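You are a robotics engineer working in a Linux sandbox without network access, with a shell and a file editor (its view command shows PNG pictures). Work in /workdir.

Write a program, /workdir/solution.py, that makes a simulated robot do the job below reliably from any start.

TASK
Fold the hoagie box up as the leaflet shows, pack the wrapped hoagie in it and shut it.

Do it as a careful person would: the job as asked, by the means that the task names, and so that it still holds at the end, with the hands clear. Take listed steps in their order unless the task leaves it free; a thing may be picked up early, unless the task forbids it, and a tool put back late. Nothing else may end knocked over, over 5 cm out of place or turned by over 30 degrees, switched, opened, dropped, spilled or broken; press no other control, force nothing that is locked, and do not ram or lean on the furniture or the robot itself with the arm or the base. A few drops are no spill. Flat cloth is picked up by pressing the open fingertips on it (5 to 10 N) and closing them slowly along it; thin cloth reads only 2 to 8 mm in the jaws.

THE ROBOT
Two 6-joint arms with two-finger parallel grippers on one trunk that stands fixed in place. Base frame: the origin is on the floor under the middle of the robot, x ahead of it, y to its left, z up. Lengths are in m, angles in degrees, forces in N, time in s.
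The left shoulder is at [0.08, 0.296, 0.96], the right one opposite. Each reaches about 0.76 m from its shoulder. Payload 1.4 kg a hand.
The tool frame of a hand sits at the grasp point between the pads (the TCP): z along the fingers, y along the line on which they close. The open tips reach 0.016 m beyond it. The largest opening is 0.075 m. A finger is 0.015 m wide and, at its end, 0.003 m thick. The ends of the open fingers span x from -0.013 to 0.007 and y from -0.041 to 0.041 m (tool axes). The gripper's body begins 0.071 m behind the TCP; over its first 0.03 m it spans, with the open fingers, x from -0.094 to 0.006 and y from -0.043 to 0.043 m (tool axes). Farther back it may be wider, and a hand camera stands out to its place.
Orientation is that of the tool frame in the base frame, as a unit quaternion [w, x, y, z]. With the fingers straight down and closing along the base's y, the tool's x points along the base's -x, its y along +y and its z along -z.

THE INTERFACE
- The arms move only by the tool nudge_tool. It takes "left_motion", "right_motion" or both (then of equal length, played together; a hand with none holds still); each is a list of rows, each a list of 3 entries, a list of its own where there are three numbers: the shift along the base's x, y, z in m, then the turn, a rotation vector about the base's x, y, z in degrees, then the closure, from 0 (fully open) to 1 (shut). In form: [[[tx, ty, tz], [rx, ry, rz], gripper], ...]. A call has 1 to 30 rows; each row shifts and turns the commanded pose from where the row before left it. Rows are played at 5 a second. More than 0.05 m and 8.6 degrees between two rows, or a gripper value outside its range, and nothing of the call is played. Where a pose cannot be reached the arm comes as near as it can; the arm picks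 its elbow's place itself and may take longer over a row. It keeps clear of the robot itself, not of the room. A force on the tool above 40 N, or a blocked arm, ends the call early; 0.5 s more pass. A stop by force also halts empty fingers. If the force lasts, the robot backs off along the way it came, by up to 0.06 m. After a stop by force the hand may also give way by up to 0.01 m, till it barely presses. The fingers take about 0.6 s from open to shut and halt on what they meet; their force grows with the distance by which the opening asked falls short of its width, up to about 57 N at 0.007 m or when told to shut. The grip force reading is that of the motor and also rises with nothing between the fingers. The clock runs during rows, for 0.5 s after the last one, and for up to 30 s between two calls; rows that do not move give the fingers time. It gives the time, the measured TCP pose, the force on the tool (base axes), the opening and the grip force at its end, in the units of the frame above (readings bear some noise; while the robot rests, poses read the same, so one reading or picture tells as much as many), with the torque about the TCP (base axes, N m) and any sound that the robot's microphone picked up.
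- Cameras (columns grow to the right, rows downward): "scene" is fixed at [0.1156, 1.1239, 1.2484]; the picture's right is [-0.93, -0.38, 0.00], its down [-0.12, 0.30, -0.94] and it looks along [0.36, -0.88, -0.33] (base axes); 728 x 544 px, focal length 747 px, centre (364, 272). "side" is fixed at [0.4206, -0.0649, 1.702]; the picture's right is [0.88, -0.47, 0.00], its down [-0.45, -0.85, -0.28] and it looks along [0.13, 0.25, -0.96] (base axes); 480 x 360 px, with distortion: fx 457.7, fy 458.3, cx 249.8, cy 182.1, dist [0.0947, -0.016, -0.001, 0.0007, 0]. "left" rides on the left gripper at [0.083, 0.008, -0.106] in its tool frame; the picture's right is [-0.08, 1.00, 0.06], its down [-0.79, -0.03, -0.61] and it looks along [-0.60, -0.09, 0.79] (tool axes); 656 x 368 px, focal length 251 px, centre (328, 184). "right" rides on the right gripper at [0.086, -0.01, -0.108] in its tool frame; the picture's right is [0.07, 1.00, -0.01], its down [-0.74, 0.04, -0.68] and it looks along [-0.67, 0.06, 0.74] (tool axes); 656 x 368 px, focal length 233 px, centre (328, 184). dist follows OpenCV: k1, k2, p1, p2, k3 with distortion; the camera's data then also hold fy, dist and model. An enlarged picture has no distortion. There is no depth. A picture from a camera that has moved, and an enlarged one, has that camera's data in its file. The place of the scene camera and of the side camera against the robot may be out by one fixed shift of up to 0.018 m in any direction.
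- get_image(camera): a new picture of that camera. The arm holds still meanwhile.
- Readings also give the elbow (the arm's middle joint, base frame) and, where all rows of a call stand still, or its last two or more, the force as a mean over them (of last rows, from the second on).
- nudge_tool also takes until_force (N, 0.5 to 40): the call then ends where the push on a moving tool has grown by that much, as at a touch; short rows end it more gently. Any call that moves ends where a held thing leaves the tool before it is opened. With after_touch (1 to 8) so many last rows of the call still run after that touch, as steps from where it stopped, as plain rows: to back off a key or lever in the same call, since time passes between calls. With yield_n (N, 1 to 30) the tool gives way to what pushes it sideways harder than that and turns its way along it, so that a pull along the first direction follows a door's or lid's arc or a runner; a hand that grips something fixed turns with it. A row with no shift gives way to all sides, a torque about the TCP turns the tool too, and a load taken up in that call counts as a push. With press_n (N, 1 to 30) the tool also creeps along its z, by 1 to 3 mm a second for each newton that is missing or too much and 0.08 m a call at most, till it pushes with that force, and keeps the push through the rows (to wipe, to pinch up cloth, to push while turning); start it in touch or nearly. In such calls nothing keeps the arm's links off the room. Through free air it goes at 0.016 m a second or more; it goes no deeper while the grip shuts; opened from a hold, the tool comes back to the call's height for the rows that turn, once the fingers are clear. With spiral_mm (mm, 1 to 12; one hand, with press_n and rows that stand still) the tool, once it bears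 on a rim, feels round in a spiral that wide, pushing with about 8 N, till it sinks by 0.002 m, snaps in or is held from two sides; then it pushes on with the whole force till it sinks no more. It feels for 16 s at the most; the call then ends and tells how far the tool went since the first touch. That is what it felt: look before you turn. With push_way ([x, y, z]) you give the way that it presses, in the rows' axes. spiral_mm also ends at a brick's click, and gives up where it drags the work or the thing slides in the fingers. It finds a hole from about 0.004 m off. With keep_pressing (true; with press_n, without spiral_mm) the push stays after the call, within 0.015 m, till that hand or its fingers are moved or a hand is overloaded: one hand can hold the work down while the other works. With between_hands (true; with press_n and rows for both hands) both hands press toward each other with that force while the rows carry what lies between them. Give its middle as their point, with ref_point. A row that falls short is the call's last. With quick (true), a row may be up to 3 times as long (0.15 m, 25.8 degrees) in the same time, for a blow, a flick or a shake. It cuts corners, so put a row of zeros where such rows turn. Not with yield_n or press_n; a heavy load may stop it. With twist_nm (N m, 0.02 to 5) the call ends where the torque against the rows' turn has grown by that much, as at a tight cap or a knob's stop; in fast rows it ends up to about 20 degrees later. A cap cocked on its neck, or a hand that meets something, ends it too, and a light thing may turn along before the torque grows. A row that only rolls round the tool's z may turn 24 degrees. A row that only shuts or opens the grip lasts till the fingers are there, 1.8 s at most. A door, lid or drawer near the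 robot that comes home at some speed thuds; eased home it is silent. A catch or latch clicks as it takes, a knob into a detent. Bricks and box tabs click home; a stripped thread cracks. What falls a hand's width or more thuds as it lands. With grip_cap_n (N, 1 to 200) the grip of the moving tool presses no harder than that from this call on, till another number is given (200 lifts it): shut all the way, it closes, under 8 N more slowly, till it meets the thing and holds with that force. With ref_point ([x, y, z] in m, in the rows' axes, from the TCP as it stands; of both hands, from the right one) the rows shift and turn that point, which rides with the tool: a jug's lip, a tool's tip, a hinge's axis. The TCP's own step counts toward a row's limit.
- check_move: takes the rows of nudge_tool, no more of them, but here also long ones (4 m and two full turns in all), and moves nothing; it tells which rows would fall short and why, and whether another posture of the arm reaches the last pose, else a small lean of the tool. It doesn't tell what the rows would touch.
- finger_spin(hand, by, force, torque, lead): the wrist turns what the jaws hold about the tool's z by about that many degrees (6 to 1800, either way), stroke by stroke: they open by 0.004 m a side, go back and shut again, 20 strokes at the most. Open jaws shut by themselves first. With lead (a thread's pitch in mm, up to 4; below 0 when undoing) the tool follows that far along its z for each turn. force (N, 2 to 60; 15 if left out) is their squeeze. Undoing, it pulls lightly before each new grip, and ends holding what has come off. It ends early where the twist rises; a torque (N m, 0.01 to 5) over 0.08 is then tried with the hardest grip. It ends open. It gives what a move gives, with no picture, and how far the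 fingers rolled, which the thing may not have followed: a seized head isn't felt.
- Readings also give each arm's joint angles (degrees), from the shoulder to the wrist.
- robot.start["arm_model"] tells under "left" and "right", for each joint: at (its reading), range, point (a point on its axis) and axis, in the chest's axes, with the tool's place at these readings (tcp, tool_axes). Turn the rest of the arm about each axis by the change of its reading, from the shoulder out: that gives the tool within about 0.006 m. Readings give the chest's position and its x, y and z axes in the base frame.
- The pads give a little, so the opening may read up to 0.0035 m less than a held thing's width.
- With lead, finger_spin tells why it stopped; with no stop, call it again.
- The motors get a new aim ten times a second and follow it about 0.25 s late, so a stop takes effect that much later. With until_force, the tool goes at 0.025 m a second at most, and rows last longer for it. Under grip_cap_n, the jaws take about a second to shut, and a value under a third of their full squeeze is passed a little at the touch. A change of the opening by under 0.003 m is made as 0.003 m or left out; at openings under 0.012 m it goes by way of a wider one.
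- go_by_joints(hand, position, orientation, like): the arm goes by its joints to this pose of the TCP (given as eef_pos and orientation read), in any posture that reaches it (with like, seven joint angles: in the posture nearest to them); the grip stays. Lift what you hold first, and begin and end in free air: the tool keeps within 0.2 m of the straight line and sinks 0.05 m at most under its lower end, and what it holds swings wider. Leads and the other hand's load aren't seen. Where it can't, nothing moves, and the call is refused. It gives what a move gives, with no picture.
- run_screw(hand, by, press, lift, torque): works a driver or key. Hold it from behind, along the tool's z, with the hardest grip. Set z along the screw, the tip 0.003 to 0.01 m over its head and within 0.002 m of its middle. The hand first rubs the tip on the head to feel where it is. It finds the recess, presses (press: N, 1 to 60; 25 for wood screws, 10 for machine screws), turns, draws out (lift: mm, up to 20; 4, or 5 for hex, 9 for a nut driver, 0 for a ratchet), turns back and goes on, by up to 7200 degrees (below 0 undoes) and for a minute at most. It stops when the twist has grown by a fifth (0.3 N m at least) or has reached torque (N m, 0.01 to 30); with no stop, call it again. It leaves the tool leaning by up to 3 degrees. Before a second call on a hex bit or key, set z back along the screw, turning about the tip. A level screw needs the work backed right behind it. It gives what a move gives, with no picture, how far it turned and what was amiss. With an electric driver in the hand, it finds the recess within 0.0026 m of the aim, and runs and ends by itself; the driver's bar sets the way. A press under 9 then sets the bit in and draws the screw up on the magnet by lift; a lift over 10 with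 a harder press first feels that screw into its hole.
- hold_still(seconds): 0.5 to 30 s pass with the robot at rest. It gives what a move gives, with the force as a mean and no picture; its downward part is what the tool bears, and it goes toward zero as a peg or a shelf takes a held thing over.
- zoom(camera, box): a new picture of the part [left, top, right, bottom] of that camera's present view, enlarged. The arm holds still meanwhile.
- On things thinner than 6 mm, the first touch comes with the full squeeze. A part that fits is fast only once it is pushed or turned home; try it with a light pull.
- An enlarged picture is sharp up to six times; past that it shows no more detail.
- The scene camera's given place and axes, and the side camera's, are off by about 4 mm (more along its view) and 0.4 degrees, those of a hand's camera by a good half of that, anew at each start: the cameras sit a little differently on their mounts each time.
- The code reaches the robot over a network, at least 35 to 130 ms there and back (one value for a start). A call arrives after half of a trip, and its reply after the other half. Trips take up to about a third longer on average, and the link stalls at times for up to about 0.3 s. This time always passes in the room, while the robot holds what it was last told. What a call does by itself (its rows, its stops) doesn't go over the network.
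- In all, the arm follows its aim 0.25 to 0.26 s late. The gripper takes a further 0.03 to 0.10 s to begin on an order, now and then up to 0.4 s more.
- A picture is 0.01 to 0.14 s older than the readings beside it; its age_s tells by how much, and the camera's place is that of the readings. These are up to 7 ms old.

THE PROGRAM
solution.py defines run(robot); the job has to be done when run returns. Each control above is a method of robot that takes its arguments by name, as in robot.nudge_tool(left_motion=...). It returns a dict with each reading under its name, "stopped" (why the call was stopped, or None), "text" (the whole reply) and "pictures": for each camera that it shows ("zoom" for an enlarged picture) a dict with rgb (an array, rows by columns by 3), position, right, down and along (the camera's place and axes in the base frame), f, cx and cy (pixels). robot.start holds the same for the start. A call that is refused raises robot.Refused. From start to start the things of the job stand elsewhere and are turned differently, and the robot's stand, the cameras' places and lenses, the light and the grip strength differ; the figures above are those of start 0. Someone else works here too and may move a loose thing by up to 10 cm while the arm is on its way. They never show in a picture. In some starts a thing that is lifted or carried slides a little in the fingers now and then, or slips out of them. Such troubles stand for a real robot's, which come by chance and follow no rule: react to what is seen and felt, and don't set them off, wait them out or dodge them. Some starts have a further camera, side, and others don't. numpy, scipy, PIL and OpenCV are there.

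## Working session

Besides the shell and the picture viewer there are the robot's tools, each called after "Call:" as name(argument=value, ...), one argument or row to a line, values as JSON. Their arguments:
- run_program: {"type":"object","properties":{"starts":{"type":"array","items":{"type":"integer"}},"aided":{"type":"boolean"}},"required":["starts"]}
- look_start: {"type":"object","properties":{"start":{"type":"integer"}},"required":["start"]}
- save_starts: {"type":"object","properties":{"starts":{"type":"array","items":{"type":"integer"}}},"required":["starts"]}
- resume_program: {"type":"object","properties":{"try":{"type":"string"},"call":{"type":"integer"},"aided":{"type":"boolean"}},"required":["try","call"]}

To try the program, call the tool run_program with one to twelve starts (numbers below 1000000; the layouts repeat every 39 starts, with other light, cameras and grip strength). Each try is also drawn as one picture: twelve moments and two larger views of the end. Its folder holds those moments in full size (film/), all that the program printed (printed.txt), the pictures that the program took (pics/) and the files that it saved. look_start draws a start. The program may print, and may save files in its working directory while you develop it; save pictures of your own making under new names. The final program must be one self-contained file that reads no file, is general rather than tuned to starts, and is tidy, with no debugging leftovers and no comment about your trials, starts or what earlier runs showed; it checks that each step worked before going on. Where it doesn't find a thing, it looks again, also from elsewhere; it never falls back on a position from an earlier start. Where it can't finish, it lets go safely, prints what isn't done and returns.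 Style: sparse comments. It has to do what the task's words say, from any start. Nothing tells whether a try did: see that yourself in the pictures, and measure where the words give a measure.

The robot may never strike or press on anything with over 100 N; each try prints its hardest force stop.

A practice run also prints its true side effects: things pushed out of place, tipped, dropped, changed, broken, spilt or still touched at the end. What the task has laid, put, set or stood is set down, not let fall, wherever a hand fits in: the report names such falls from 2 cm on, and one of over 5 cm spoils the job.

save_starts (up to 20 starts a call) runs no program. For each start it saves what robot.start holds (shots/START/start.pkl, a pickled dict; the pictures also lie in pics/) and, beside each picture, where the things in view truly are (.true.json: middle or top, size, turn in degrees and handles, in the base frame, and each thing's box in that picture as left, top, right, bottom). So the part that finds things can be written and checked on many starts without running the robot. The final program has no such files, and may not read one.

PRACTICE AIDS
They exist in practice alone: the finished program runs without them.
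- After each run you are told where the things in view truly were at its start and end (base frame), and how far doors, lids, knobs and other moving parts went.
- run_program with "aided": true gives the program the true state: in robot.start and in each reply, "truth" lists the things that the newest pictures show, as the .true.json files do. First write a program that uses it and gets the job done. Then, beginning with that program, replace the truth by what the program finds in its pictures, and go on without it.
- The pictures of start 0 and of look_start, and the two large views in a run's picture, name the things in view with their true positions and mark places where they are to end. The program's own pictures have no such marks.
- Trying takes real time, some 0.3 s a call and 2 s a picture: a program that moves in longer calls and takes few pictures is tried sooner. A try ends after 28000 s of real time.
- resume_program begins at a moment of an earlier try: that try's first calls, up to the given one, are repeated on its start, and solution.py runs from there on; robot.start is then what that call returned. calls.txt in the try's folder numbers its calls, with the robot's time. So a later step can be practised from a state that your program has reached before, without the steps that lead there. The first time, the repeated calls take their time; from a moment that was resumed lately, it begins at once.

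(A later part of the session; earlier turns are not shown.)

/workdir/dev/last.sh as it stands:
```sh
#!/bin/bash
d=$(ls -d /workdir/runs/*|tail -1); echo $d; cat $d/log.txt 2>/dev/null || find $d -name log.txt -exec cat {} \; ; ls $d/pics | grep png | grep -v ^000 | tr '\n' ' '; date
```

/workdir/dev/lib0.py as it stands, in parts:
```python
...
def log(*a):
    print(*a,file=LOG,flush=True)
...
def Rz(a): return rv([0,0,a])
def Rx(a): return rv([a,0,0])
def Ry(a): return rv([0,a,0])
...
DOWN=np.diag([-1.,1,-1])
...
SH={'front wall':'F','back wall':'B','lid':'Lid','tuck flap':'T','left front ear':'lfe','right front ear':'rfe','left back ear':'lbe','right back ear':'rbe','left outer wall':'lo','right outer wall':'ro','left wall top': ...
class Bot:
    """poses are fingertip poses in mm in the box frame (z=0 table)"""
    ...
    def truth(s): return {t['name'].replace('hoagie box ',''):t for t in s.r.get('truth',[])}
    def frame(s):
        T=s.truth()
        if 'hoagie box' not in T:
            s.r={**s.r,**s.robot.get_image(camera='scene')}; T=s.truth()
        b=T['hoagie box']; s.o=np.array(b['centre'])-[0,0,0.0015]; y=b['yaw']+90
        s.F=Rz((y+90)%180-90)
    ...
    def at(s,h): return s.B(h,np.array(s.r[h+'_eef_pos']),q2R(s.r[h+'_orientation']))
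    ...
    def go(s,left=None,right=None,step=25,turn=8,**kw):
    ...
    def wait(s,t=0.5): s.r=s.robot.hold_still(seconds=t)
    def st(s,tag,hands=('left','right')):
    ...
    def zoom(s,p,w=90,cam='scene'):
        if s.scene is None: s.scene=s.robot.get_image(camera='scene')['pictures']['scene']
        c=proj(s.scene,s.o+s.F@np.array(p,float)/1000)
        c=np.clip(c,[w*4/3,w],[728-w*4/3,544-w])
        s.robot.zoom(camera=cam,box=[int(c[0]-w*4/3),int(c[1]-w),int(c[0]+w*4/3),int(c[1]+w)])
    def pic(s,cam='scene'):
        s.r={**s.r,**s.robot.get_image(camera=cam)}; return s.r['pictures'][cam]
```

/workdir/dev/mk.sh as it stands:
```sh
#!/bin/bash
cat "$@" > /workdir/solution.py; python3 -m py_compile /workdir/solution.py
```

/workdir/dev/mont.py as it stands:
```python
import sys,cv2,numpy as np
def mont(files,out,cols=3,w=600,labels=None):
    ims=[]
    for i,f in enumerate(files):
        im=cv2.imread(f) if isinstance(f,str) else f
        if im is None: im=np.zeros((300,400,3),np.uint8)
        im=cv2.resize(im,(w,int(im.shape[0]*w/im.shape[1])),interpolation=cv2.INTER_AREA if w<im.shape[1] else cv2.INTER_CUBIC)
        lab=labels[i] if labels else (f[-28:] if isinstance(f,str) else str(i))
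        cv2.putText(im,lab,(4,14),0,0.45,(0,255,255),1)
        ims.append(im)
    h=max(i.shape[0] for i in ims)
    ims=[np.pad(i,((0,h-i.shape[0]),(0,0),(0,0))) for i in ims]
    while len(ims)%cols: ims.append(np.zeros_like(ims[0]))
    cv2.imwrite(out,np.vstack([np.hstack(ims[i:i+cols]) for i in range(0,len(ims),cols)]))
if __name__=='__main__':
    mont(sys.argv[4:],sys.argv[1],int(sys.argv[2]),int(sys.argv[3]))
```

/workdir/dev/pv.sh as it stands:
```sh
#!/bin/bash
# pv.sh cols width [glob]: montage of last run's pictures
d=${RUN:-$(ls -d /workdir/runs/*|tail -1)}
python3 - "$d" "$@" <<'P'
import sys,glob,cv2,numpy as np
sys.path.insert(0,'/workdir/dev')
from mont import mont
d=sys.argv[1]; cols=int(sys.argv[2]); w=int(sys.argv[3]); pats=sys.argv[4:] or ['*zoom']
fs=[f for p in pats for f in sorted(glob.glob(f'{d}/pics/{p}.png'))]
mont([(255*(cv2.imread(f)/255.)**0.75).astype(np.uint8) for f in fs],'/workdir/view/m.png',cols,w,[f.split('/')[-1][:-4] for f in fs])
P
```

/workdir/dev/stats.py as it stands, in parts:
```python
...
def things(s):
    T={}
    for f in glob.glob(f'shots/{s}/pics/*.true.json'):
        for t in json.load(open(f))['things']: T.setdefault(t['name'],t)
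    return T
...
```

```bash
cd /workdir; cat dev/stats.py | head -20; python3 - <<'P'
import sys; sys.path.insert(0,'dev')
import io,contextlib
with contextlib.redirect_stdout(io.StringIO()):
    from stats import things
import numpy as np,json
for s in range(39):
    T=things(s); b=T['hoagie box']; h=T['wrapped hoagie']
    c=json.load(open(f'shots/{s}/pics/000_scene.json'))
    print(s,b['centre'],(b['yaw']+180)%180-90,h['centre'][:2],h['yaw'],np.round(c['position'],2),round(c['f']))
P
```

```text
import json,glob,pickle,numpy as np
def things(s):
    T={}
    for f in glob.glob(f'shots/{s}/pics/*.true.json'):
        for t in json.load(open(f))['things']: T.setdefault(t['name'],t)
    return T
if __name__=='__main__':
  names=set()
  for s in range(39):
    T=things(s); names|=set(T)
    d=pickle.load(open(f'shots/{s}/start.pkl','rb'))
    b=T['hoagie box'];h=T['wrapped hoagie']
    print(s,b['centre'],b['size'],b['yaw'],'|',h['centre'],h['size'],h['yaw'],'|',T['hoagie box inside']['size'],'side' in d['pictures'],np.round(d['pictures']['scene']['position'],2),d['pictures']['scene']['f'],d['pictures']['scene']['rgb'].shape[:2], d['pictures']['left']['rgb'].shape[:2],d['pictures']['left']['f'])
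  print(names)
  T=things(7)
  for k,v in T.items(): print(v)
0 [0.451, 0.101, 0.741] 15.0 [0.699, -0.092] -18.0 [0.12 1.12 1.25] 747
1 [0.384, 0.119, 0.741] -1.0 [0.555, -0.118] -33.0 [0.28 0.83 1.25] 581
2 [0.476, 0.092, 0.746] 1.0 [0.637, -0.142] 20.0 [ 0.51 -0.91  1.22] 747
3 [0.407, 0.117, 0.746] -18.0 [0.565, -0.128] 49.0 [0.38 0.81 1.17] 634
4 [0.457, 0.195, 0.747] 38.0 [0.648, -0.074] -18.0 [0.05 1.15 1.34] 747
5 [0.408, 0.059, 0.733] 13.0 [0.61, -0.22] -4.0 [-0.02  1.43  1.35] 747
6 [0.473, 0.012, 0.733] -7.0 [0.642, -0.208] -35.0 [ 0.16 -0.99  1.32] 747
7 [0.407, 0.092, 0.744] 14.0 [0.566, -0.234] 12.0 [0.16 0.74 1.09] 675
8 [0.441, 0.307, 0.736] -35.0 [0.677, 0.005] -2.0 [0.15 0.88 1.3 ] 644
9 [0.408, 0.237, 0.737] -15.0 [0.598, 0.008] -7.0 [-0.04  0.74  1.26] 731
10 [0.439, 0.093, 0.732] -2.0 [0.616, -0.139] -10.0 [0.16 0.76 1.19] 649
11 [0.4, 0.027, 0.732] -23.0 [0.602, -0.233] -24.0 [0.39 0.84 1.03] 598
12 [0.344, 0.046, 0.736] 13.0 [0.515, -0.209] 11.0 [0.38 0.77 1.2 ] 630
13 [0.394, 0.208, 0.744] -6.0 [0.634, -0.041] 8.0 [0.12 0.87 1.19] 614
14 [0.399, 0.145, 0.746] 12.0 [0.574, -0.094] 10.0 [-0.02  0.67  1.23] 658
15 [0.48, 0.209, 0.745] 18.0 [0.723, -0.004] -5.0 [0.28 0.96 1.1 ] 656
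16 [0.368, 0.145, 0.738] 7.0 [0.571, -0.091] -8.0 [-0.1   0.61  1.21] 646
17 [0.452, 0.068, 0.746] -9.0 [0.529, -0.231] -20.0 [0.03 0.61 1.19] 702
18 [0.434, 0.173, 0.748] 9.0 [0.689, -0.021] 2.0 [ 0.21 -0.55  1.11] 677
19 [0.368, 0.121, 0.745] 20.0 [0.613, -0.093] 7.0 [ 0.11 -0.61  1.1 ] 747
20 [0.459, 0.083, 0.743] -8.0 [0.659, -0.16] 31.0 [0.08 0.71 1.05] 658
21 [0.353, 0.072, 0.736] 8.0 [0.535, -0.188] -20.0 [ 0.07 -0.92  1.16] 747
22 [0.462, 0.051, 0.75] 1.0 [0.68, -0.133] 28.0 [0.26 1.21 1.1 ] 747
23 [0.388, 0.136, 0.747] 19.0 [0.651, -0.11] -40.0 [ 0.48 -0.86  1.21] 747
24 [0.432, 0.239, 0.739] -7.0 [0.584, -0.005] -1.0 [0.02 0.8  1.12] 727
25 [0.437, 0.144, 0.737] -1.0 [0.618, -0.092] -17.0 [-0.08  1.06  1.19] 747
26 [0.451, 0.248, 0.742] 15.0 [0.669, 0.035] 28.0 [-0.26  1.05  1.21] 747
27 [0.378, 0.136, 0.747] -14.0 [0.544, -0.124] -41.0 [0.18 1.13 1.31] 747
28 [0.434, 0.094, 0.75] 1.0 [0.617, -0.135] 13.0 [0.26 0.82 1.15] 658
29 [0.304, 0.204, 0.745] 1.0 [0.553, -0.054] 15.0 [0.16 0.85 1.17] 602
30 [0.409, 0.04, 0.739] -9.0 [0.602, -0.192] -12.0 [ 0.07 -0.59  1.22] 747
31 [0.375, 0.257, 0.739] -14.0 [0.568, 0.033] 15.0 [0.08 0.82 1.27] 661
32 [0.395, 0.12, 0.741] -10.0 [0.595, -0.178] -37.0 [0.45 0.85 1.11] 565
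33 [0.361, 0.151, 0.749] -10.0 [0.555, -0.097] -27.0 [0.06 0.73 1.2 ] 668
34 [0.405, 0.213, 0.749] -21.0 [0.611, -0.11] -11.0 [0.21 0.82 1.28] 650
35 [0.494, 0.232, 0.733] 3.0 [0.702, -0.079] -12.0 [0.57 0.97 1.23] 624
36 [0.405, 0.178, 0.738] -17.0 [0.609, -0.048] 33.0 [0.24 0.82 1.19] 610
37 [0.402, 0.176, 0.746] -21.0 [0.575, -0.094] 4.0 [-0.11  0.63  1.16] 677
38 [0.337, 0.125, 0.749] -17.0 [0.497, -0.157] -9.0 [0.14 0.77 1.28] 660
```

```bash
cd /workdir; cat > dev/e5.py <<'P'
def run(robot):
    b=Bot(robot); b.st('start')
    P=[]
    b.go(right=([-60,-300,200],DOWN,0))
    def shot(p,R,g):
        b.go(left=(p,R,g)); b.wait(1.0); P.append((b.r['left_eef_pos'],b.r['left_orientation'],b.r['left_opening'],b.r['left_joint angles']))
        b.zoom(np.array(p)-R[:,2]*75,78)
    shot([-20,120,150],Rz(25)@DOWN,0)
    shot([-20,120,150],Rz(25-90)@DOWN,0)
    shot([-20,120,150],Rz(25-90)@DOWN,1)
    shot([-20,120,150],Rz(25-90)@Ry(-25)@DOWN,0)
    shot([-20,120,150],Rz(25+75)@Ry(25)@DOWN,0)
    shot([-20,120,150],Rz(25)@Rx(25)@DOWN,0)
    json.dump(P,open('poses.json','w'))
P
dev/mk.sh dev/lib0.py dev/e5.py
```

```text
(no output)
```

Call:
run_program(
  starts=[10],
  aided=true,
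)

```text
start 10: the program ran to its end; ended at 28 s after 19 calls; force stops 0; side effects: none; picture: runs/018_start10/film.png
truly, at the start (base frame, m): hoagie box middle [0.439, 0.093, 0.732], turned -92.0 degrees; wrapped hoagie middle [0.616, -0.139, 0.753], turned -10.0 degrees; hoagie box inside top [0.443, 0.093, 0.733], turned -92.0 degrees; hoagie box right front ear middle [0.353, -0.04, 0.732], turned to -0.0 degrees (shut 90.0, open 0.0); hoagie box right inner wall middle [0.432, -0.12, 0.732], turned to 0.0 degrees (shut 90.0, open 0.0); hoagie box right wall top middle [0.433, -0.087, 0.732], turned to 0.0 degrees (shut 90.0, open 0.0); hoagie box right outer wall middle [0.435, -0.053, 0.732], turned to 0.0 degrees (shut 90.0, open 0.0); hoagie box left front ear middle [0.362, 0.231, 0.732], turned to -0.0 degrees (shut 90.0, open 0.0); hoagie box front wall middle [0.357, 0.096, 0.732], turned to -0.0 degrees (shut 90.0, open 0.0); hoagie box left outer wall middle [0.444, 0.24, 0.732], turned to -0.0 degrees (shut 90.0, open 0.0); hoagie box right back ear middle [0.516, -0.045, 0.732], turned to 0.0 degrees (shut 90.0, open 0.0); hoagie box left wall top middle [0.445, 0.273, 0.732], turned to 0.0 degrees (shut 90.0, open 0.0); hoagie box left inner wall middle [0.446, 0.307, 0.732], turned to 0.0 degrees (shut 90.0, open 0.0); hoagie box left back ear middle [0.525, 0.226, 0.732], turned to 0.0 degrees (shut 90.0, open 0.0); hoagie box back wall middle [0.522, 0.09, 0.732], turned to -0.0 degrees (shut 90.0, open 0.0); hoagie box right lid wing middle [0.6, -0.039, 0.732], turned to 0.0 degrees (shut 90.0, open 0.0)
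truly, at the end (base frame, m): hoagie box middle [0.439, 0.093, 0.732], turned -92.0 degrees; wrapped hoagie middle [0.616, -0.139, 0.753], turned -10.0 degrees; hoagie box inside top [0.443, 0.093, 0.733], turned -92.0 degrees; hoagie box left outer wall middle [0.444, 0.24, 0.732], turned to -0.0 degrees (shut 90.0, open 0.0); hoagie box left wall top middle [0.445, 0.273, 0.732], turned to 0.0 degrees (shut 90.0, open 0.0); hoagie box left front ear middle [0.362, 0.231, 0.732], turned to -0.0 degrees (shut 90.0, open 0.0); hoagie box left inner wall middle [0.446, 0.307, 0.732], turned to 0.0 degrees (shut 90.0, open 0.0); hoagie box left back ear middle [0.525, 0.226, 0.732], turned to 0.0 degrees (shut 90.0, open 0.0); hoagie box front wall middle [0.357, 0.096, 0.732], turned to -0.0 degrees (shut 90.0, open 0.0); hoagie box back wall middle [0.522, 0.09, 0.732], turned to -0.0 degrees (shut 90.0, open 0.0); hoagie box right inner wall middle [0.432, -0.12, 0.732], turned to 0.0 degrees (shut 90.0, open 0.0); hoagie box left lid wing middle [0.608, 0.214, 0.732], turned to 0.0 degrees (shut 90.0, open 0.0); hoagie box right wall top middle [0.433, -0.087, 0.732], turned to 0.0 degrees (shut 90.0, open 0.0); hoagie box lid middle [0.604, 0.088, 0.732], turned to -0.0 degrees (shut 90.0, open 0.0); hoagie box right front ear middle [0.353, -0.04, 0.732], turned to -0.0 degrees (shut 90.0, open 0.0); hoagie box right outer wall middle [0.435, -0.053, 0.732], turned to 0.0 degrees (shut 90.0, open 0.0)
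truly, parts that move: hoagie box right front ear turns from 90 (shut) to 0 (open) degrees: -0 at the start, -0 to -0 on the way, -0 at the end; hoagie box right inner wall turns from 90 (shut) to 0 (open) degrees: 0 at the start, 0 to 0 on the way, 0 at the end; hoagie box right wall top turns from 90 (shut) to 0 (open) degrees: 0 at the start, 0 to 0 on the way, 0 at the end; hoagie box right outer wall turns from 90 (shut) to 0 (open) degrees: 0 at the start, 0 to 0 on the way, 0 at the end; hoagie box left front ear turns from 90 (shut) to 0 (open) degrees: -0 at the start, -0 to -0 on the way, -0 at the end; hoagie box front wall turns from 90 (shut) to 0 (open) degrees: -0 at the start, -0 to -0 on the way, -0 at the end; hoagie box left outer wall turns from 90 (shut) to 0 (open) degrees: -0 at the start, -0 to -0 on the way, -0 at the end; hoagie box right back ear turns from 90 (shut) to 0 (open) degrees: 0 at the start, 0 to 0 on the way, 0 at the end
```

```bash
cd /workdir; dev/last.sh; dev/pv.sh 3 640
```

```text
/workdir/runs/018_start10
start t0 L[-159.6   82.2  266.9] d[0. 0. 0.] f[-0.3  0.3  0.4] R[-126.2 -233.6  226.1] d[0. 0. 0.] f[ 0.6  0.2 -0.5] |  | box[0.  0.  1.5] y-92 t0
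   SHORT left  row 10 (row 10: joint 4 at its end (1 is at the shoulder); short by 0.002 m and 8.0 degrees)
005_zoom.png 008_zoom.png 012_zoom.png 016_zoom.png 020_zoom.png 023_zoom.png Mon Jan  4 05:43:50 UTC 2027
```

View /workdir/view/m.png

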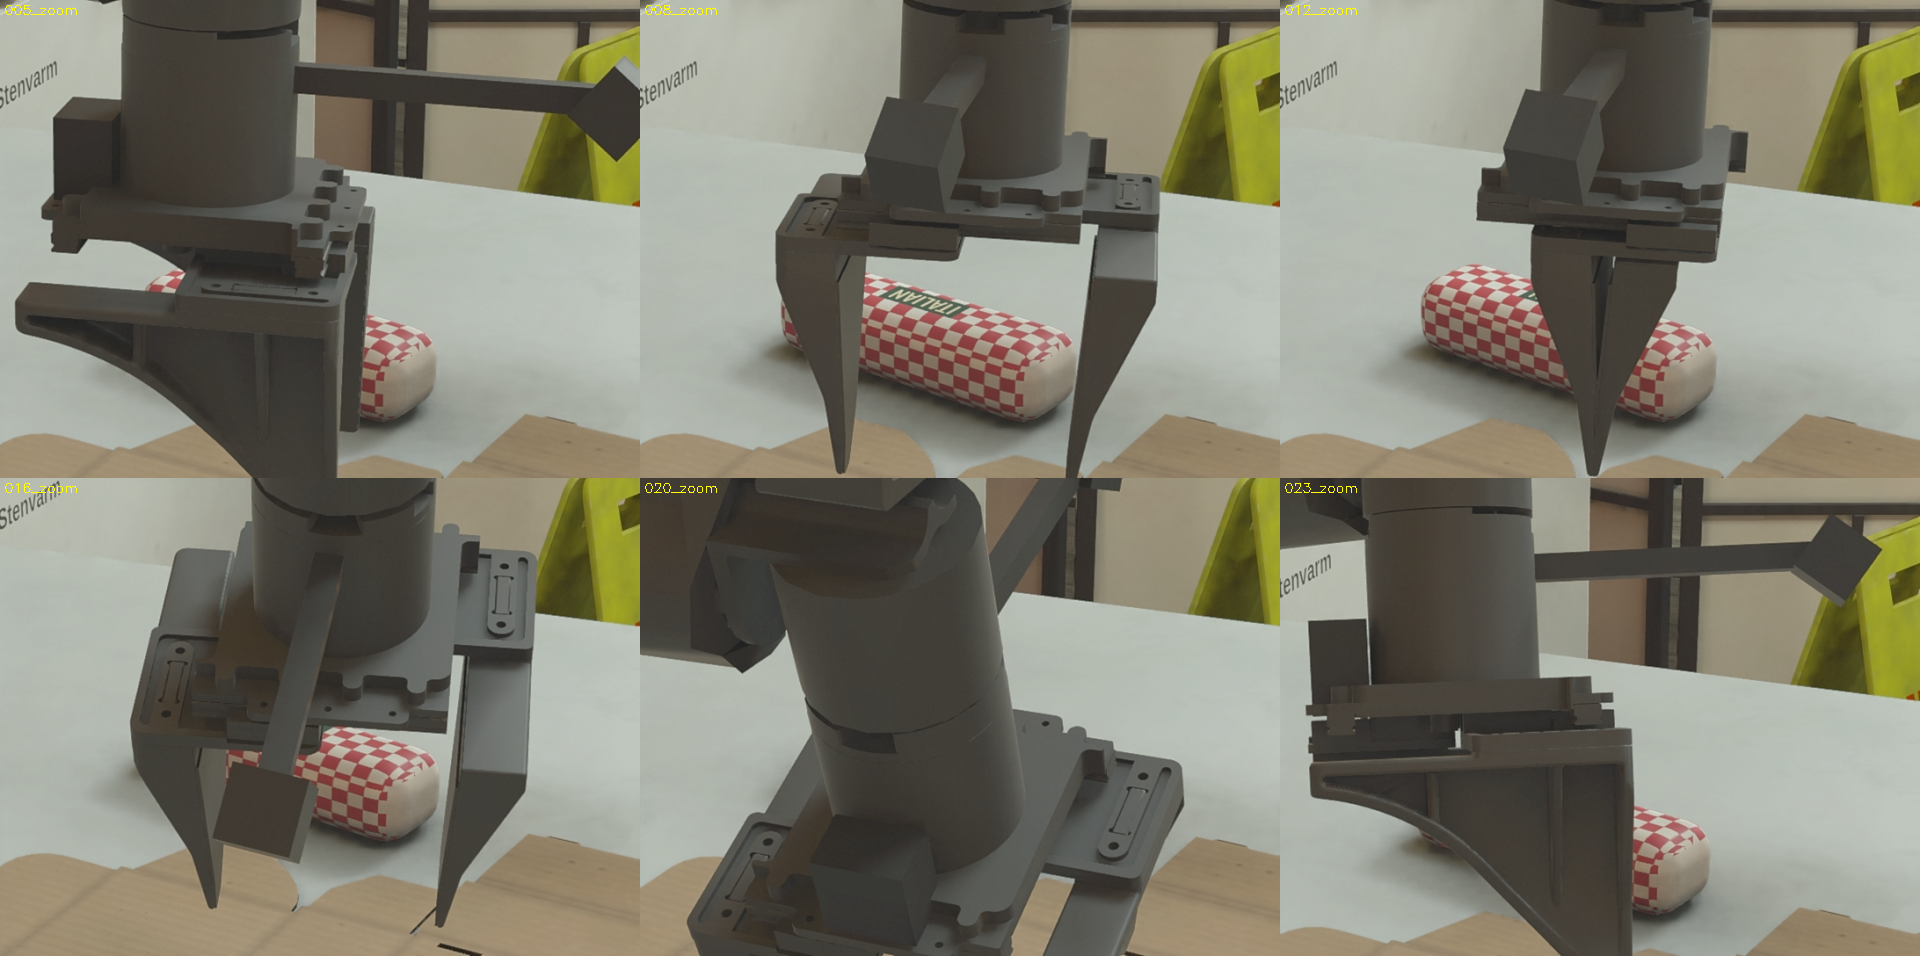

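```bash
cd /workdir; cat > dev/model.py <<'P'
import numpy as np, cv2
from scipy.spatial.transform import Rotation as Rot
from scipy.spatial import cKDTree
np.set_printoptions(precision=1,suppress=True,linewidth=200)
def rv(v): return Rot.from_rotvec(np.radians(v)).as_matrix()
def Rz(a): return rv([0,0,a])
def Rx(a): return rv([a,0,0])
def Ry(a): return rv([0,a,0])
DOWN=np.diag([-1.,1,-1])
MIR=np.diag([1.,-1,1])
def mirror(p,R): return MIR@np.array(p,float),MIR@R@MIR
def ik(side,tip,R):
    """tip in base frame mm (chest z=960). returns dict of joints and elbow/wrist points or None"""
    z=R[:,2]; Wp=np.array(tip,float)-182*z-44*R[:,0]
    d=Wp[:2]-[60,300*side]; a=np.arctan2(d[1],d[0]); e=np.array([np.cos(a),np.sin(a),0]); n=np.array([-e[1],e[0],0])
    j5=np.degrees(np.arcsin(z@n)); pit=np.arctan2(z@e,-z[2])   # 0 = down, + = outwards
    dirv=e*np.sin(pit)-np.array([0,0,1])*np.cos(pit)
    P4=Wp-74*dirv; S=np.array([60,300*side,960.])+20*e
    r=(P4-S)@e; h=P4[2]-S[2]; L=np.hypot(r,h)
    if L>515: return dict(ok=False,L=L,j=[np.nan]*6,pts=None)
    a1=np.arctan2(h,r)+np.arccos((264**2+L*L-252.3**2)/(2*264*L)); E=S+264*(e*np.cos(a1)+np.array([0,0,1])*np.sin(a1))
    f=P4-E; a2=np.arctan2(f[2],f@e)
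    j2=90-np.degrees(a1); j3=np.degrees(a1-a2)+13.8; j4=90-np.degrees(pit)+np.degrees(a2)-13.8
    x0=-(e*np.cos(pit)+np.array([0,0,1])*np.sin(pit)); y0=np.cross(z,x0)
    j6=np.degrees(np.arctan2(R[:,0]@y0,R[:,0]@x0))
    j=[np.degrees(a),j2,j3,j4,j5,j6]
    ok=abs(j4)<86 and abs(j5)<86 and abs(j6)<116 and j3<173 and j2<116
    return dict(ok=ok,L=L,j=np.array(j),pts=(S,E,P4,Wp))
def grid(lo,hi,s=4):
    ax=[np.linspace(a,b,max(2,int((b-a)/s)+1)) for a,b in zip(lo,hi)]
    G=np.stack(np.meshgrid(*ax,indexing='ij'),-1).reshape(-1,3)
    return G[((G==lo)|(G==hi)).any(1)]
def _finger():
    P=[]
    for h in np.arange(0,85,2.):
        x0=np.interp(h,[0,8,17,40,55,66,77,78,85],[-7,-9,-15,-38,-57,-94,-94,-44,-44]); t=np.interp(h,[0,22,60,85],[3,6,22,22])
        for x in np.linspace(x0,6,int((6-x0)/3)+2): P+=[(x,0,-h),(x,t,-h)]
        for y in np.linspace(0,t,int(t/3)+2): P+=[(x0,y,-h),(6,y,-h)]
    return np.array(P)
FING=_finger()
def cyl(c,r,h0,h1,s=5):
    return np.array([(c+r*np.cos(a),r*np.sin(a),-h) for h in np.arange(h0,h1,s) for a in np.arange(0,6.28,s/r)])
BODY=np.vstack([grid([-94,-43,-101],[6,43,-84]),grid([-94,-15,-125],[-74,15,-101]),cyl(-44,30,100,215)])
CAM=np.vstack([grid([-15,-5,-133],[75,5,-123]),grid([70,-15,-140],[104,15,-106])])
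def hand(p,R,g):
    o=37.5*(1-g); T=lambda P:P@R.T+np.array(p,float)
    return {'f+':T(FING+[0,o,0]),'f-':T((FING+[0,o,0])*[1,-1,1]),'body':T(BODY),'cam':T(CAM)}
def arm(pts,s=8):
    out=[]
    for a,b,r in ((pts[1],pts[2],38),(pts[2],pts[3],36)):
        for t in np.linspace(0,1,int(np.linalg.norm(b-a)/s)+2): out.append((*(a+(b-a)*t),r))
    return np.array(out)
# panels: name -> (parent, pivot(u,v), axis(u,v), polygon in flat coordinates)
PAN={'base':(None,None,None,[(-52.5,-115.7),(52.5,-115.7),(52.5,115.7),(-52.5,115.7)]),
 'F':('base',(-52.5,0),(0,1),[(-52.5,-112.4),(-52.5,112.4),(-113.5,112.4),(-113.5,-112.4)]),
 'B':('base',(52.5,0),(0,-1),[(52.5,-112.4),(113.6,-112.4),(113.6,112.4),(52.5,112.4)]),
 'Lid':('B',(113.6,0),(0,-1),[(113.6,-104.8),(215.1,-104.8),(215.1,104.8),(113.6,104.8)]),
 'T':('Lid',(215.1,0),(0,-1),[(215.1,-100),(255,-100),(269.5,-85),(269.5,85),(255,100),(215.1,100)])}
for c,s in (('l',1),('r',-1)):
    m=lambda P:[(u,v*s) for u,v in P]
    ear=[(55,112.4),(111,112.4),(111,136),(94.5,160.5),(55,160.5)]
    PAN[c+'fe']=('F',(0,112.4*s),(s,0),m([(-u,v) for u,v in ear])); PAN[c+'be']=('B',(0,112.4*s),(s,0),m(ear))
    PAN[c+'w']=('Lid',(0,104.8*s),(s,0),m([(115,104.8),(208,104.8),(190,156),(157,156),(138,146),(123,128)]))
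    PAN[c+'o']=('base',(0,115.7*s),(s,0),m([(-53,115.7),(53,115.7),(53,176.8),(-53,176.8)]))
    PAN[c+'t']=(c+'o',(0,176.8*s),(s,0),m([(-50,176.8),(50,176.8),(50,183.5),(-50,183.5)]))
    PAN[c+'i']=(c+'t',(0,183.5*s),(s,0),m([(-50,183.5),(50,183.5),(47,244),(-47,244)]))
def frames(A):
    T={'base':(np.eye(3),np.zeros(3))}
    for k,(par,piv,ax,_) in PAN.items():
        if par is None: continue
        R=rv(np.array([*ax,0.])*A.get(k,0)); c=np.array([*piv,1.5]); R0,t0=T[par]; T[k]=(R0@R,R0@(c-R@c)+t0)
    return T
def pdist(P,k,T):
    R,t=T[k]; Q=(P-t)@R; poly=np.array(PAN[k][3],float); e=np.roll(poly,-1,0)-poly
    d=Q[:,None,:2]-poly; s=np.clip((d*e).sum(-1)/(e*e).sum(-1),0,1); dd=np.linalg.norm(d-s[...,None]*e,axis=-1).min(1)
    cr=e[:,0]*d[...,1]-e[:,1]*d[...,0]; ins=(cr>=0).all(1)|(cr<=0).all(1); dd[ins]=0
    return np.hypot(dd,np.maximum(abs(Q[:,2]-1.5)-1.5,0))
def check(A,left=None,right=None,centre=(430,0,740),yaw=0,lim=8,tag=''):
    T=frames(A); out=[]; H={}; F=Rz(yaw); AR={}
    for nm,side,q in (('L',1,left),('R',-1,right)):
        if q is None: continue
        p,R,g=q; H[nm]=h=hand(p,R,g); k=ik(side,F@np.array(p,float)+centre,F@R)
        o=f"{nm}:"+('' if k['ok'] else 'IK!')+f"L{k['L']:.0f} j456{np.array(k['j'][3:]).round().astype(int) if k['pts'] else ''}"
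        if k['pts']: AR[nm]=arm([(x-centre)@F for x in k['pts']])
        for part,P in h.items():
            if P[:,2].min()<(lim if part[0]!='f' else -1): o+=f" {part}/table{P[:,2].min():.0f}"
            W=P@F.T+centre; st=np.hypot(np.maximum(W[:,0]-150,0),np.maximum(W[:,2]-893,0)).min()
            if st<45: o+=f" {part}/stand{st:.0f}"
            for pn in PAN:
                d=pdist(P,pn,T).min()
                if d<lim: o+=f" {part}/{pn}{d:.0f}"
        if nm in AR:
            for pn in ('Lid','T','lw','rw'):
                d=(pdist(AR[nm][:,:3],pn,T)-AR[nm][:,3]).min()
                if d<lim: o+=f" arm/{pn}{d:.0f}"
        out.append(o)
    if len(H)==2:
        a,b=[np.vstack(list(H[k].values())) for k in 'LR']; d=cKDTree(a).query(b[::3])[0].min()
        if d<45: out.append(f'hands{d:.0f}')
    print(tag,' | '.join(out))
def draw(A,left=None,right=None,views=((-60,30),(0,90),(-90,0),(180,0)),sc=0.9,W=440,Hh=340):
    T=frames(A); ims=[]
    for az,el in views:
        d=np.array([np.cos(np.radians(az+180))*np.cos(np.radians(el)),np.sin(np.radians(az+180))*np.cos(np.radians(el)),np.sin(np.radians(el))])
        r=np.array([-np.sin(np.radians(az+180)),np.cos(np.radians(az+180)),0]); up=np.cross(d,r)
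        pr=lambda P:np.stack([W/2+sc*(P@r),Hh*(0.8-0.3*el/90)-sc*(P@up)],-1).astype(np.int32)
        im=np.full((Hh,W,3),255,np.uint8)
        for q,col in ((left,(200,120,60)),(right,(60,160,60))):
            if q is None: continue
            for P in hand(*q).values():
                x=pr(P); x=x[(x[:,0]>=0)&(x[:,0]<W)&(x[:,1]>=0)&(x[:,1]<Hh)]; im[x[:,1],x[:,0]]=col
        for k in PAN:
            R,t=T[k]; cv2.polylines(im,[pr(np.c_[np.array(PAN[k][3]),np.full(len(PAN[k][3]),1.5)]@R.T+t)],True,(0,0,200),1,cv2.LINE_AA)
        ims.append(im)
    return np.hstack(ims)
if __name__=='__main__':
    import pickle
    s=pickle.load(open('shots/12/start.pkl','rb'))
    for h,sd in (('left',1),('right',-1)):
        q=s[h+'_orientation']; R=Rot.from_quat([*q[1:],q[0]]).as_matrix(); print(ik(sd,np.array(s[h+'_eef_pos'])*1000+16*R[:,2],R)['j'],s[h+'_joint angles'])
    import json
    for p,q,o,j in json.load(open('runs/018_start10/poses.json')):
        R=Rot.from_quat([*q[1:],q[0]]).as_matrix(); print(ik(1,np.array(p)*1000+16*R[:,2],R)['j'],j)
P
python3 dev/model.py
```

```text
[-28.2  11.3  86.4  82.4   0.2 -28.1] [28.2, 11.3, 0.0, 86.3, 82.5, 90.2, 28.2]
[26.3  8.2 87.5 84.1  0.3 26.4] [26.3, 8.3, 0.0, 87.3, 84.3, 89.7, 26.3]
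[ -9.9  32.4  81.7  65.7  -0.  -32.3] [9.9, 32.3, 0.0, 81.7, 65.8, 90.0, 32.4]
[-18.3  30.9  84.9  64.7   0.   48.2] [18.3, 30.9, 0.0, 84.8, 64.8, 90.0, -48.3]
[-18.3  30.6  84.8  64.7   0.   48.5] [18.3, 30.6, 0.0, 84.6, 64.9, 90.0, -48.5]
[ -8.6  17.1 104.6  45.  -21.   55.8] [8.6, 17.1, 0.0, 104.5, 45.2, 68.9, -55.8]
[  4.7  21.7 106.8  50.5 -24.8 -93.4] [-4.8, 21.7, 0.0, 106.8, 50.6, 65.2, 93.3]
[-13.1  47.5  60.1  87.5  10.1 -51.6] [13.1, 47.5, 0.0, 59.9, 87.6, 100.1, 51.5]
```

```bash
cd /workdir
cat > dev/e6.py <<'P'
def pinch_pose(c,e,R0,d,w,tilt,press):
    e=np.array(e,float); ax=np.cross(e,[0,0,1.]); Q=rv(ax*tilt)
    f=np.array([c[0],c[1],3.])-d*e
    R=Q@R0; low=max(6*-R[2,0],7*R[2,0])
    return f+Q@e*w/2+[0,0,low-press],R
def pinch_up(b,h,c,e,R0,L,d,top=35,cap=7,press=20,tag=''):
    P=lambda w,t,pr,g:(*pinch_pose(c,e,R0,d,w,t,pr),g)
    b.go(**{h:[P(75,-3,-50,0),P(75,-3,-8,0)]},grip_cap_n=200)
    b.go(**{h:P(75,-3,press,0)},step=10); b.st(tag+' down',[h])
    b.go(**{h:P(L+d,-3,press,1)},grip_cap_n=cap); b.st('  shut %.1f'%(b.r[h+'_opening']*1000),[h])
    for t in (10,20,top):
        b.go(**{h:P(L+d,t,press-t/5,1)},turn=4); b.st('  tilt %d %.1f'%(t,b.r[h+'_opening']*1000),[h])
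    b.zoom([c[0],c[1],20],60)
    b.go(**{h:[P(L+d,top,0,0),P(75,top-10,-50,0)]},grip_cap_n=200); b.st('  off',[])
def run(robot):
    b=Bot(robot); b.st('start')
    b.go(right=([-60,-300,200],DOWN,0))
    pinch_up(b,'left',(-80,112.4),(0,1,0),DOWN,48,18,tag='ear')
    pinch_up(b,'left',(0,183.5),(0,1,0),DOWN,60.5,8,tag='inner')
    pinch_up(b,'left',(175,104.8),(0,1,0),Ry(-30)@DOWN,51,15,tag='wing')
    pinch_up(b,'left',(-52.5,40),(-1,0,0),Rz(-90)@DOWN,61,8,top=25,cap=9,tag='F')
P
python3 - <<'P'
import sys; sys.path.insert(0,'dev')
from model import *
exec(open('dev/e6.py').read())
for cen in ((439,93,732),(430,0,740)):
  for nm,c,e,R0,L,d in (('ear',(-80,112.4),(0,1,0),DOWN,48,18),('inner',(0,183.5),(0,1,0),DOWN,60.5,8),('wing',(175,104.8),(0,1,0),Ry(-30)@DOWN,51,15),('F',(-52.5,40),(-1,0,0),Rz(-90)@DOWN,61,8)):
    for t in (-3,20,35):
        check({},left=(*pinch_pose(c,e,R0,d,L+d,t,0),0.1),centre=cen,lim=-1,tag=f'{nm} {t}')
P
dev/mk.sh dev/lib0.py dev/e6.py
```

```text
ear -3 L:L331 j456[ 29  -3 -12]
ear 20 L:L364 j456[ 42  18 -24]
ear 35 L:L396 j456[ 56  30 -34]
inner -3 L:L404 j456[41 -3  2]
inner 20 L:L413 j456[46 20 -9]
inner 35 L:L429 j456[ 54  34 -17]
wing -3 L:L450 j456[19  2 -9]
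wing 20 L:L471 j456[28 25 -5]
wing 35 L:L489 j456[37 40 -3]
F -3 L:L337 j456[28  2 54]
F 20 L:L424 j456[ 62 -10  61]
F 35 L:IK!L481 j456[ 87 -15  67]
ear -3 L:L352 j456[ 32  -3 -26]
ear 20 L:L406 j456[ 54  16 -37]
ear 35 L:L449 j456[ 72  26 -46]
inner -3 L:L403 j456[ 41  -3 -11]
inner 20 L:L433 j456[ 55  19 -22]
inner 35 L:L462 j456[ 69  31 -31]
wing -3 L:L464 j456[ 24   7 -18]
wing 20 L:L502 j456[ 45  29 -15]
wing 35 L:IK!L531 j456
F -3 L:L393 j456[38  2 43]
F 20 L:L469 j456[ 71 -13  51]
F 35 L:IK!L520 j456
```

Call:
run_program(
  starts=[10],
  aided=true,
)

```text
start 10: the program ran to its end; ended at 49 s after 33 calls; force stops 0; side effects: none; picture: runs/019_start10/film.png
truly, at the start (base frame, m): hoagie box middle [0.439, 0.093, 0.732], turned -92.0 degrees; wrapped hoagie middle [0.616, -0.139, 0.753], turned -10.0 degrees; hoagie box inside top [0.443, 0.093, 0.733], turned -92.0 degrees; hoagie box right front ear middle [0.353, -0.04, 0.732], turned to -0.0 degrees (shut 90.0, open 0.0); hoagie box right inner wall middle [0.432, -0.12, 0.732], turned to 0.0 degrees (shut 90.0, open 0.0); hoagie box right wall top middle [0.433, -0.087, 0.732], turned to 0.0 degrees (shut 90.0, open 0.0); hoagie box right outer wall middle [0.435, -0.053, 0.732], turned to 0.0 degrees (shut 90.0, open 0.0); hoagie box left front ear middle [0.362, 0.231, 0.732], turned to -0.0 degrees (shut 90.0, open 0.0); hoagie box front wall middle [0.357, 0.096, 0.732], turned to -0.0 degrees (shut 90.0, open 0.0); hoagie box left outer wall middle [0.444, 0.24, 0.732], turned to -0.0 degrees (shut 90.0, open 0.0); hoagie box right back ear middle [0.516, -0.045, 0.732], turned to 0.0 degrees (shut 90.0, open 0.0); hoagie box left wall top middle [0.445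, 0.273, 0.732], turned to 0.0 degrees (shut 90.0, open 0.0); hoagie box left inner wall middle [0.446, 0.307, 0.732], turned to 0.0 degrees (shut 90.0, open 0.0); hoagie box left back ear middle [0.525, 0.226, 0.732], turned to 0.0 degrees (shut 90.0, open 0.0); hoagie box back wall middle [0.522, 0.09, 0.732], turned to -0.0 degrees (shut 90.0, open 0.0); hoagie box right lid wing middle [0.6, -0.039, 0.732], turned to 0.0 degrees (shut 90.0, open 0.0)
truly, at the end (base frame, m): hoagie box middle [0.45, 0.117, 0.732], turned -94.0 degrees; wrapped hoagie middle [0.616, -0.139, 0.753], turned -10.0 degrees; hoagie box inside top [0.454, 0.117, 0.733], turned -94.0 degrees; hoagie box front wall middle [0.367, 0.123, 0.732], turned to 0.0 degrees (shut 90.0, open 0.0); hoagie box left front ear middle [0.378, 0.258, 0.732], turned to 0.0 degrees (shut 90.0, open 0.0); hoagie box right front ear middle [0.359, -0.012, 0.732], turned to 0.0 degrees (shut 90.0, open 0.0); hoagie box left outer wall middle [0.46, 0.263, 0.732], turned to -0.0 degrees (shut 90.0, open 0.0); hoagie box back wall middle [0.533, 0.111, 0.732], turned to -0.0 degrees (shut 90.0, open 0.0); hoagie box right outer wall middle [0.44, -0.029, 0.732], turned to 0.0 degrees (shut 90.0, open 0.0); hoagie box left wall top middle [0.462, 0.297, 0.732], turned to 0.1 degrees (shut 90.0, open 0.0); hoagie box left back ear middle [0.541, 0.247, 0.732], turned to 0.0 degrees (shut 90.0, open 0.0); hoagie box right wall top middle [0.438, -0.063, 0.732], turned to -0.0 degrees (shut 90.0, open 0.0); hoagie box left inner wall middle [0.465, 0.33, 0.732], turned to 0.1 degrees (shut 90.0, open 0.0); hoagie box right back ear middle [0.522, -0.024, 0.732], turned to 0.0 degrees (shut 90.0, open 0.0); hoagie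 box right inner wall middle [0.435, -0.096, 0.732], turned to 0.0 degrees (shut 90.0, open 0.0); hoagie box lid middle [0.614, 0.106, 0.732], turned to -0.0 degrees (shut 90.0, open 0.0)
truly, parts that move: hoagie box right front ear turns from 90 (shut) to 0 (open) degrees: -0 at the start, -0 to -0 on the way, 0 at the end; hoagie box right inner wall turns from 90 (shut) to 0 (open) degrees: 0 at the start, 0 to 0 on the way, 0 at the end; hoagie box right wall top turns from 90 (shut) to 0 (open) degrees: 0 at the start, 0 to 0 on the way, -0 at the end; hoagie box right outer wall turns from 90 (shut) to 0 (open) degrees: 0 at the start, 0 to 0 on the way, 0 at the end; hoagie box left front ear turns from 90 (shut) to 0 (open) degrees: -0 at the start, -0 to 0.1 on the way, 0 at the end; hoagie box front wall turns from 90 (shut) to 0 (open) degrees: -0 at the start, -0 to -0 on the way, 0 at the end; hoagie box left outer wall turns from 90 (shut) to 0 (open) degrees: -0 at the start, -0 to -0 on the way, -0 at the end; hoagie box right back ear turns from 90 (shut) to 0 (open) degrees: 0 at the start, 0 to 0 on the way, 0 at the end
```

```bash
cd /workdir; dev/last.sh; dev/pv.sh 4 400
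```

```text
/workdir/runs/019_start10
start t0 L[-159.6   82.2  266.9] d[0. 0. 0.] f[-0.3  0.3  0.4] R[-126.2 -233.6  226.1] d[0. 0. 0.] f[ 0.6  0.2 -0.5] |  | box[0.  0.  1.5] y-92 t0
ear down t6 L[-79.1 131.1   1.2] d[ -0.9   0.7 -20.2] f[-2.9  2.4 13.7] |  | box[0.  0.  1.5] y-92 t0
  shut 63.7 t7 L[-78.8 126.4   0.9] d[ -1.2   1.  -19.7] f[-0.1  2.8 15.4] |  | box[-0.   1.   1.5] y-92 t0
  tilt 10 46.8 t9 L[-79.2 123.2   4.6] d[ -0.8   3.7 -13.9] f[-3.4 -0.5  9.6] |  | box[-0.1  4.   1.5] y-92 t0
  tilt 20 28.7 t10 L[-80.5 121.9   4.9] d[ 0.5  3.5 -6.6] f[-1.5 -0.2  1.7] |  | box[-0.3  8.   1.5] y-93 t0
  tilt 35 0.0 t12 L[-79.7 121.9   9.6] d[-0.3 -0.4 -0.7] f[-2.3  1.5  0.3] |  | box[-0.3  9.   1.5] y-94 t0
  off t13 |  | box[-0.3  9.   1.5] y-94 t0
inner down t16 L[  0.3 212.2   1.3] d[ -0.3   0.7 -20.3] f[-2.   1.5 10.6] |  | box[-0.3  9.   1.5] y-94 t0
  shut 42.8 t19 L[  3.8 210.8   1.6] d[ -3.8  -1.1 -20.4] f[-2.3 -0.2  7.7] |  | box[-0.4 11.   1.5] y-94 t0
  tilt 10 19.0 t21 L[  3.6 208.7   2.5] d[ -3.6   0.6 -11.6] f[-2.2  0.   1.5] |  | box[-0.6 16.   1.5] y-94 t0
  tilt 20 0.0 t22 L[  1.5 208.5   1.3] d[-1.5 -0.9 -2.6] f[0.5 0.6 0.1] |  | box[-0.6 18.   1.5] y-94 t0
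  tilt 35 0.0 t24 L[  0.8 204.2  11.4] d[-0.8 -0.6 -1.8] f[0.7 0.3 0.6] |  | box[-0.6 18.   1.5] y-94 t0
  off t25 |  | box[-0.6 17.   1.5] y-94 t0
wing down t29 L[184.1 125.5   8.3] d[ -9.1   1.8 -24.3] f[-3.4  0.5  3.5] |  | box[ 6.4 17.2  1.5] y-95 t0
  shut 42.3 t31 L[188.8 120.7   8.1] d[-13.8   2.1 -23.9] f[-5.8  0.2  5.5] |  | box[10.3 20.4  1.5] y-94 t0
  tilt 10 21.0 t33 L[186.6 117.8   8.5] d[-11.6   4.5 -14.8] f[-2.   0.6  1.7] |  | box[11.2 23.4  1.5] y-94 t0
  tilt 20 0.0 t34 L[177.1 121.4   4.7] d[-2.1 -0.6 -3.6] f[-2.4  0.6  0.6] |  | box[10.2 23.4  1.5] y-93 t0
  tilt 35 0.0 t35 L[175.2 117.1  13.3] d[-0.2 -0.3 -1.9] f[-4.   1.5 -0.1] |  | box[10.2 23.4  1.5] y-93 t0
  off t37 |  | box[10.2 23.4  1.5] y-93 t0
F down t41 L[-80.2  40.3  -1.4] d[ -1.8  -0.3 -17.6] f[-1.9  1.2 11.8] |  | box[10.2 23.4  1.5] y-93 t0
  shut 58.1 t43 L[-84.   42.   -2.4] d[  5.1  -2.  -16.4] f[-2.9  0.5 11.5] |  | box[ 8.2 24.3  1.5] y-93 t0
  tilt 10 30.7 t45 L[-75.8  40.4   2.6] d[ -2.6  -0.4 -11.6] f[-3.5  1.5  6.1] |  | box[ 9.2 23.3  1.5] y-94 t0
  tilt 20 1.3 t46 L[-72.6  40.4   3.2] d[-4.4 -0.4 -4.4] f[-2.4  1.8  2.2] |  | box[ 5.2 23.2  1.5] y-94 t0
  tilt 25 0.0 t47 L[-74.5  40.8   3.8] d[-1.3 -0.8 -1.3] f[-1.2  0.6  2.2] |  | box[ 5.2 23.2  1.5] y-94 t0
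  off t49 |  | box[10.2 24.4  1.5] y-94 t0
010_zoom.png 019_zoom.png 029_zoom.png 039_zoom.png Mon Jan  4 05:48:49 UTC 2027
```

View /workdir/view/m.png

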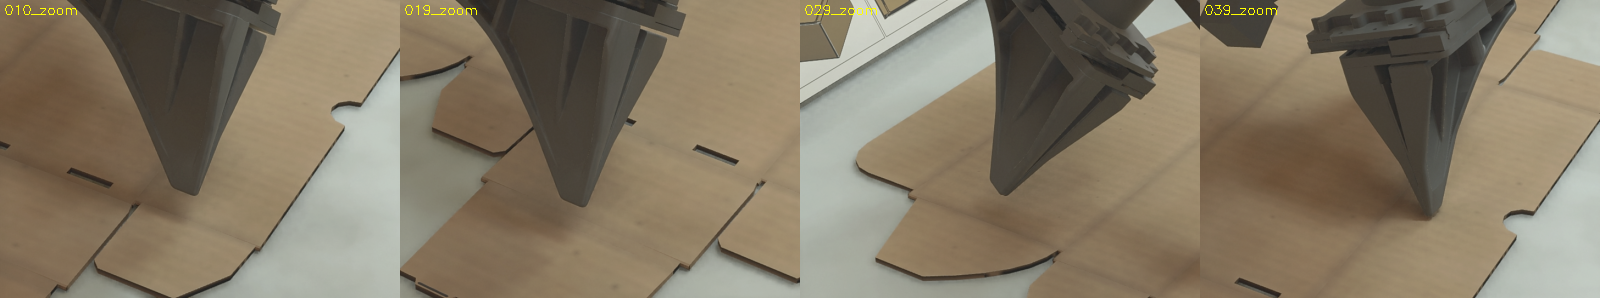

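```bash
cd /workdir; cat > dev/e7.py <<'P'
def radial(side,p,lean,yaw=0):
    a=np.degrees(np.arctan2(p[1]-300*side,p[0]-60))
    return rv(np.array([np.sin(np.radians(a)),-np.cos(np.radians(a)),0])*lean)@Rz(a+yaw)@DOWN
def edge_pose(edge,e,R0,lean,s,z,w=75):
    e=np.array(e,float); Q=rv(np.cross(e,[0,0,1.])*-lean); R=Q@R0; low=max(6*-R[2,0],7*R[2,0])+3*np.sin(np.radians(lean))
    return np.array([edge[0],edge[1],z+low])-s*e-Q@e*w/2,R,1-w/75
def trial(b,edge,e,R0,lean,press,pre,up,name):
    P=lambda s,z:edge_pose(edge,e,R0,lean,s,z)
    b.go(left=[P(-12,25),P(-10,-press)]); z0=(b.at('left')[0]-P(0,0)[0])[2]
    b.go(left=P(pre,-press),step=8); a=b.at('left')[0]-P(0,0)[0]; f=b.F.T@b.r['left_contact_force']
    b.go(left=P(pre,up),step=8); c=b.at('left')[0]-P(0,0)[0]; f2=b.F.T@b.r['left_contact_force']
    T=b.truth(); ang=[round(T[k]['now'],1) for k,v in SH.items() if v in name and k in T]
    log(f'{name} lean{lean} press{press} pre{pre}: z0 {z0:.1f} in s{-a@e:.1f} z{a[2]:.1f} f{f@e:.1f} up s{-c@e:.1f} z{c[2]:.1f} f{f2@e:.1f} -> {ang}  box{b.F.T@(np.array(T["hoagie box"]["centre"])-b.o)*1000}')
    b.go(left=[P(-14,up),P(-14,25)]); b.frame()
def run(robot):
    b=Bot(robot)
    RH=radial(-1,(450,50),30)
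    b.go(right=[([20,-50,60],RH,1),([20,-50,5],RH,1)],left=([-130,70,120],Rz(-90)@DOWN,0))
    b.go(right=([20,-50,-35],RH,1),step=10); b.st('hold',['right']); b.pic('side'); b.frame()
    for lean in (18,10,26):
        for press,pre in ((4,12),(4,22),(10,22),(0,22),(4,32)):
            trial(b,(-113.5,70),np.array([-1.,0,0]),Rz(-90)@DOWN,lean,press,pre,14,['F'])
    b.go(left=([-80,170,60],DOWN,0))
    for lean in (18,10,26):
        for press,pre in ((4,7),(4,14),(10,14),(0,14)):
            trial(b,(-75,160.5),np.array([0,1.,0]),DOWN,lean,press,pre,11,['lfe','F'])
P
dev/mk.sh dev/lib0.py dev/e7.py
```

```text
(no output)
```

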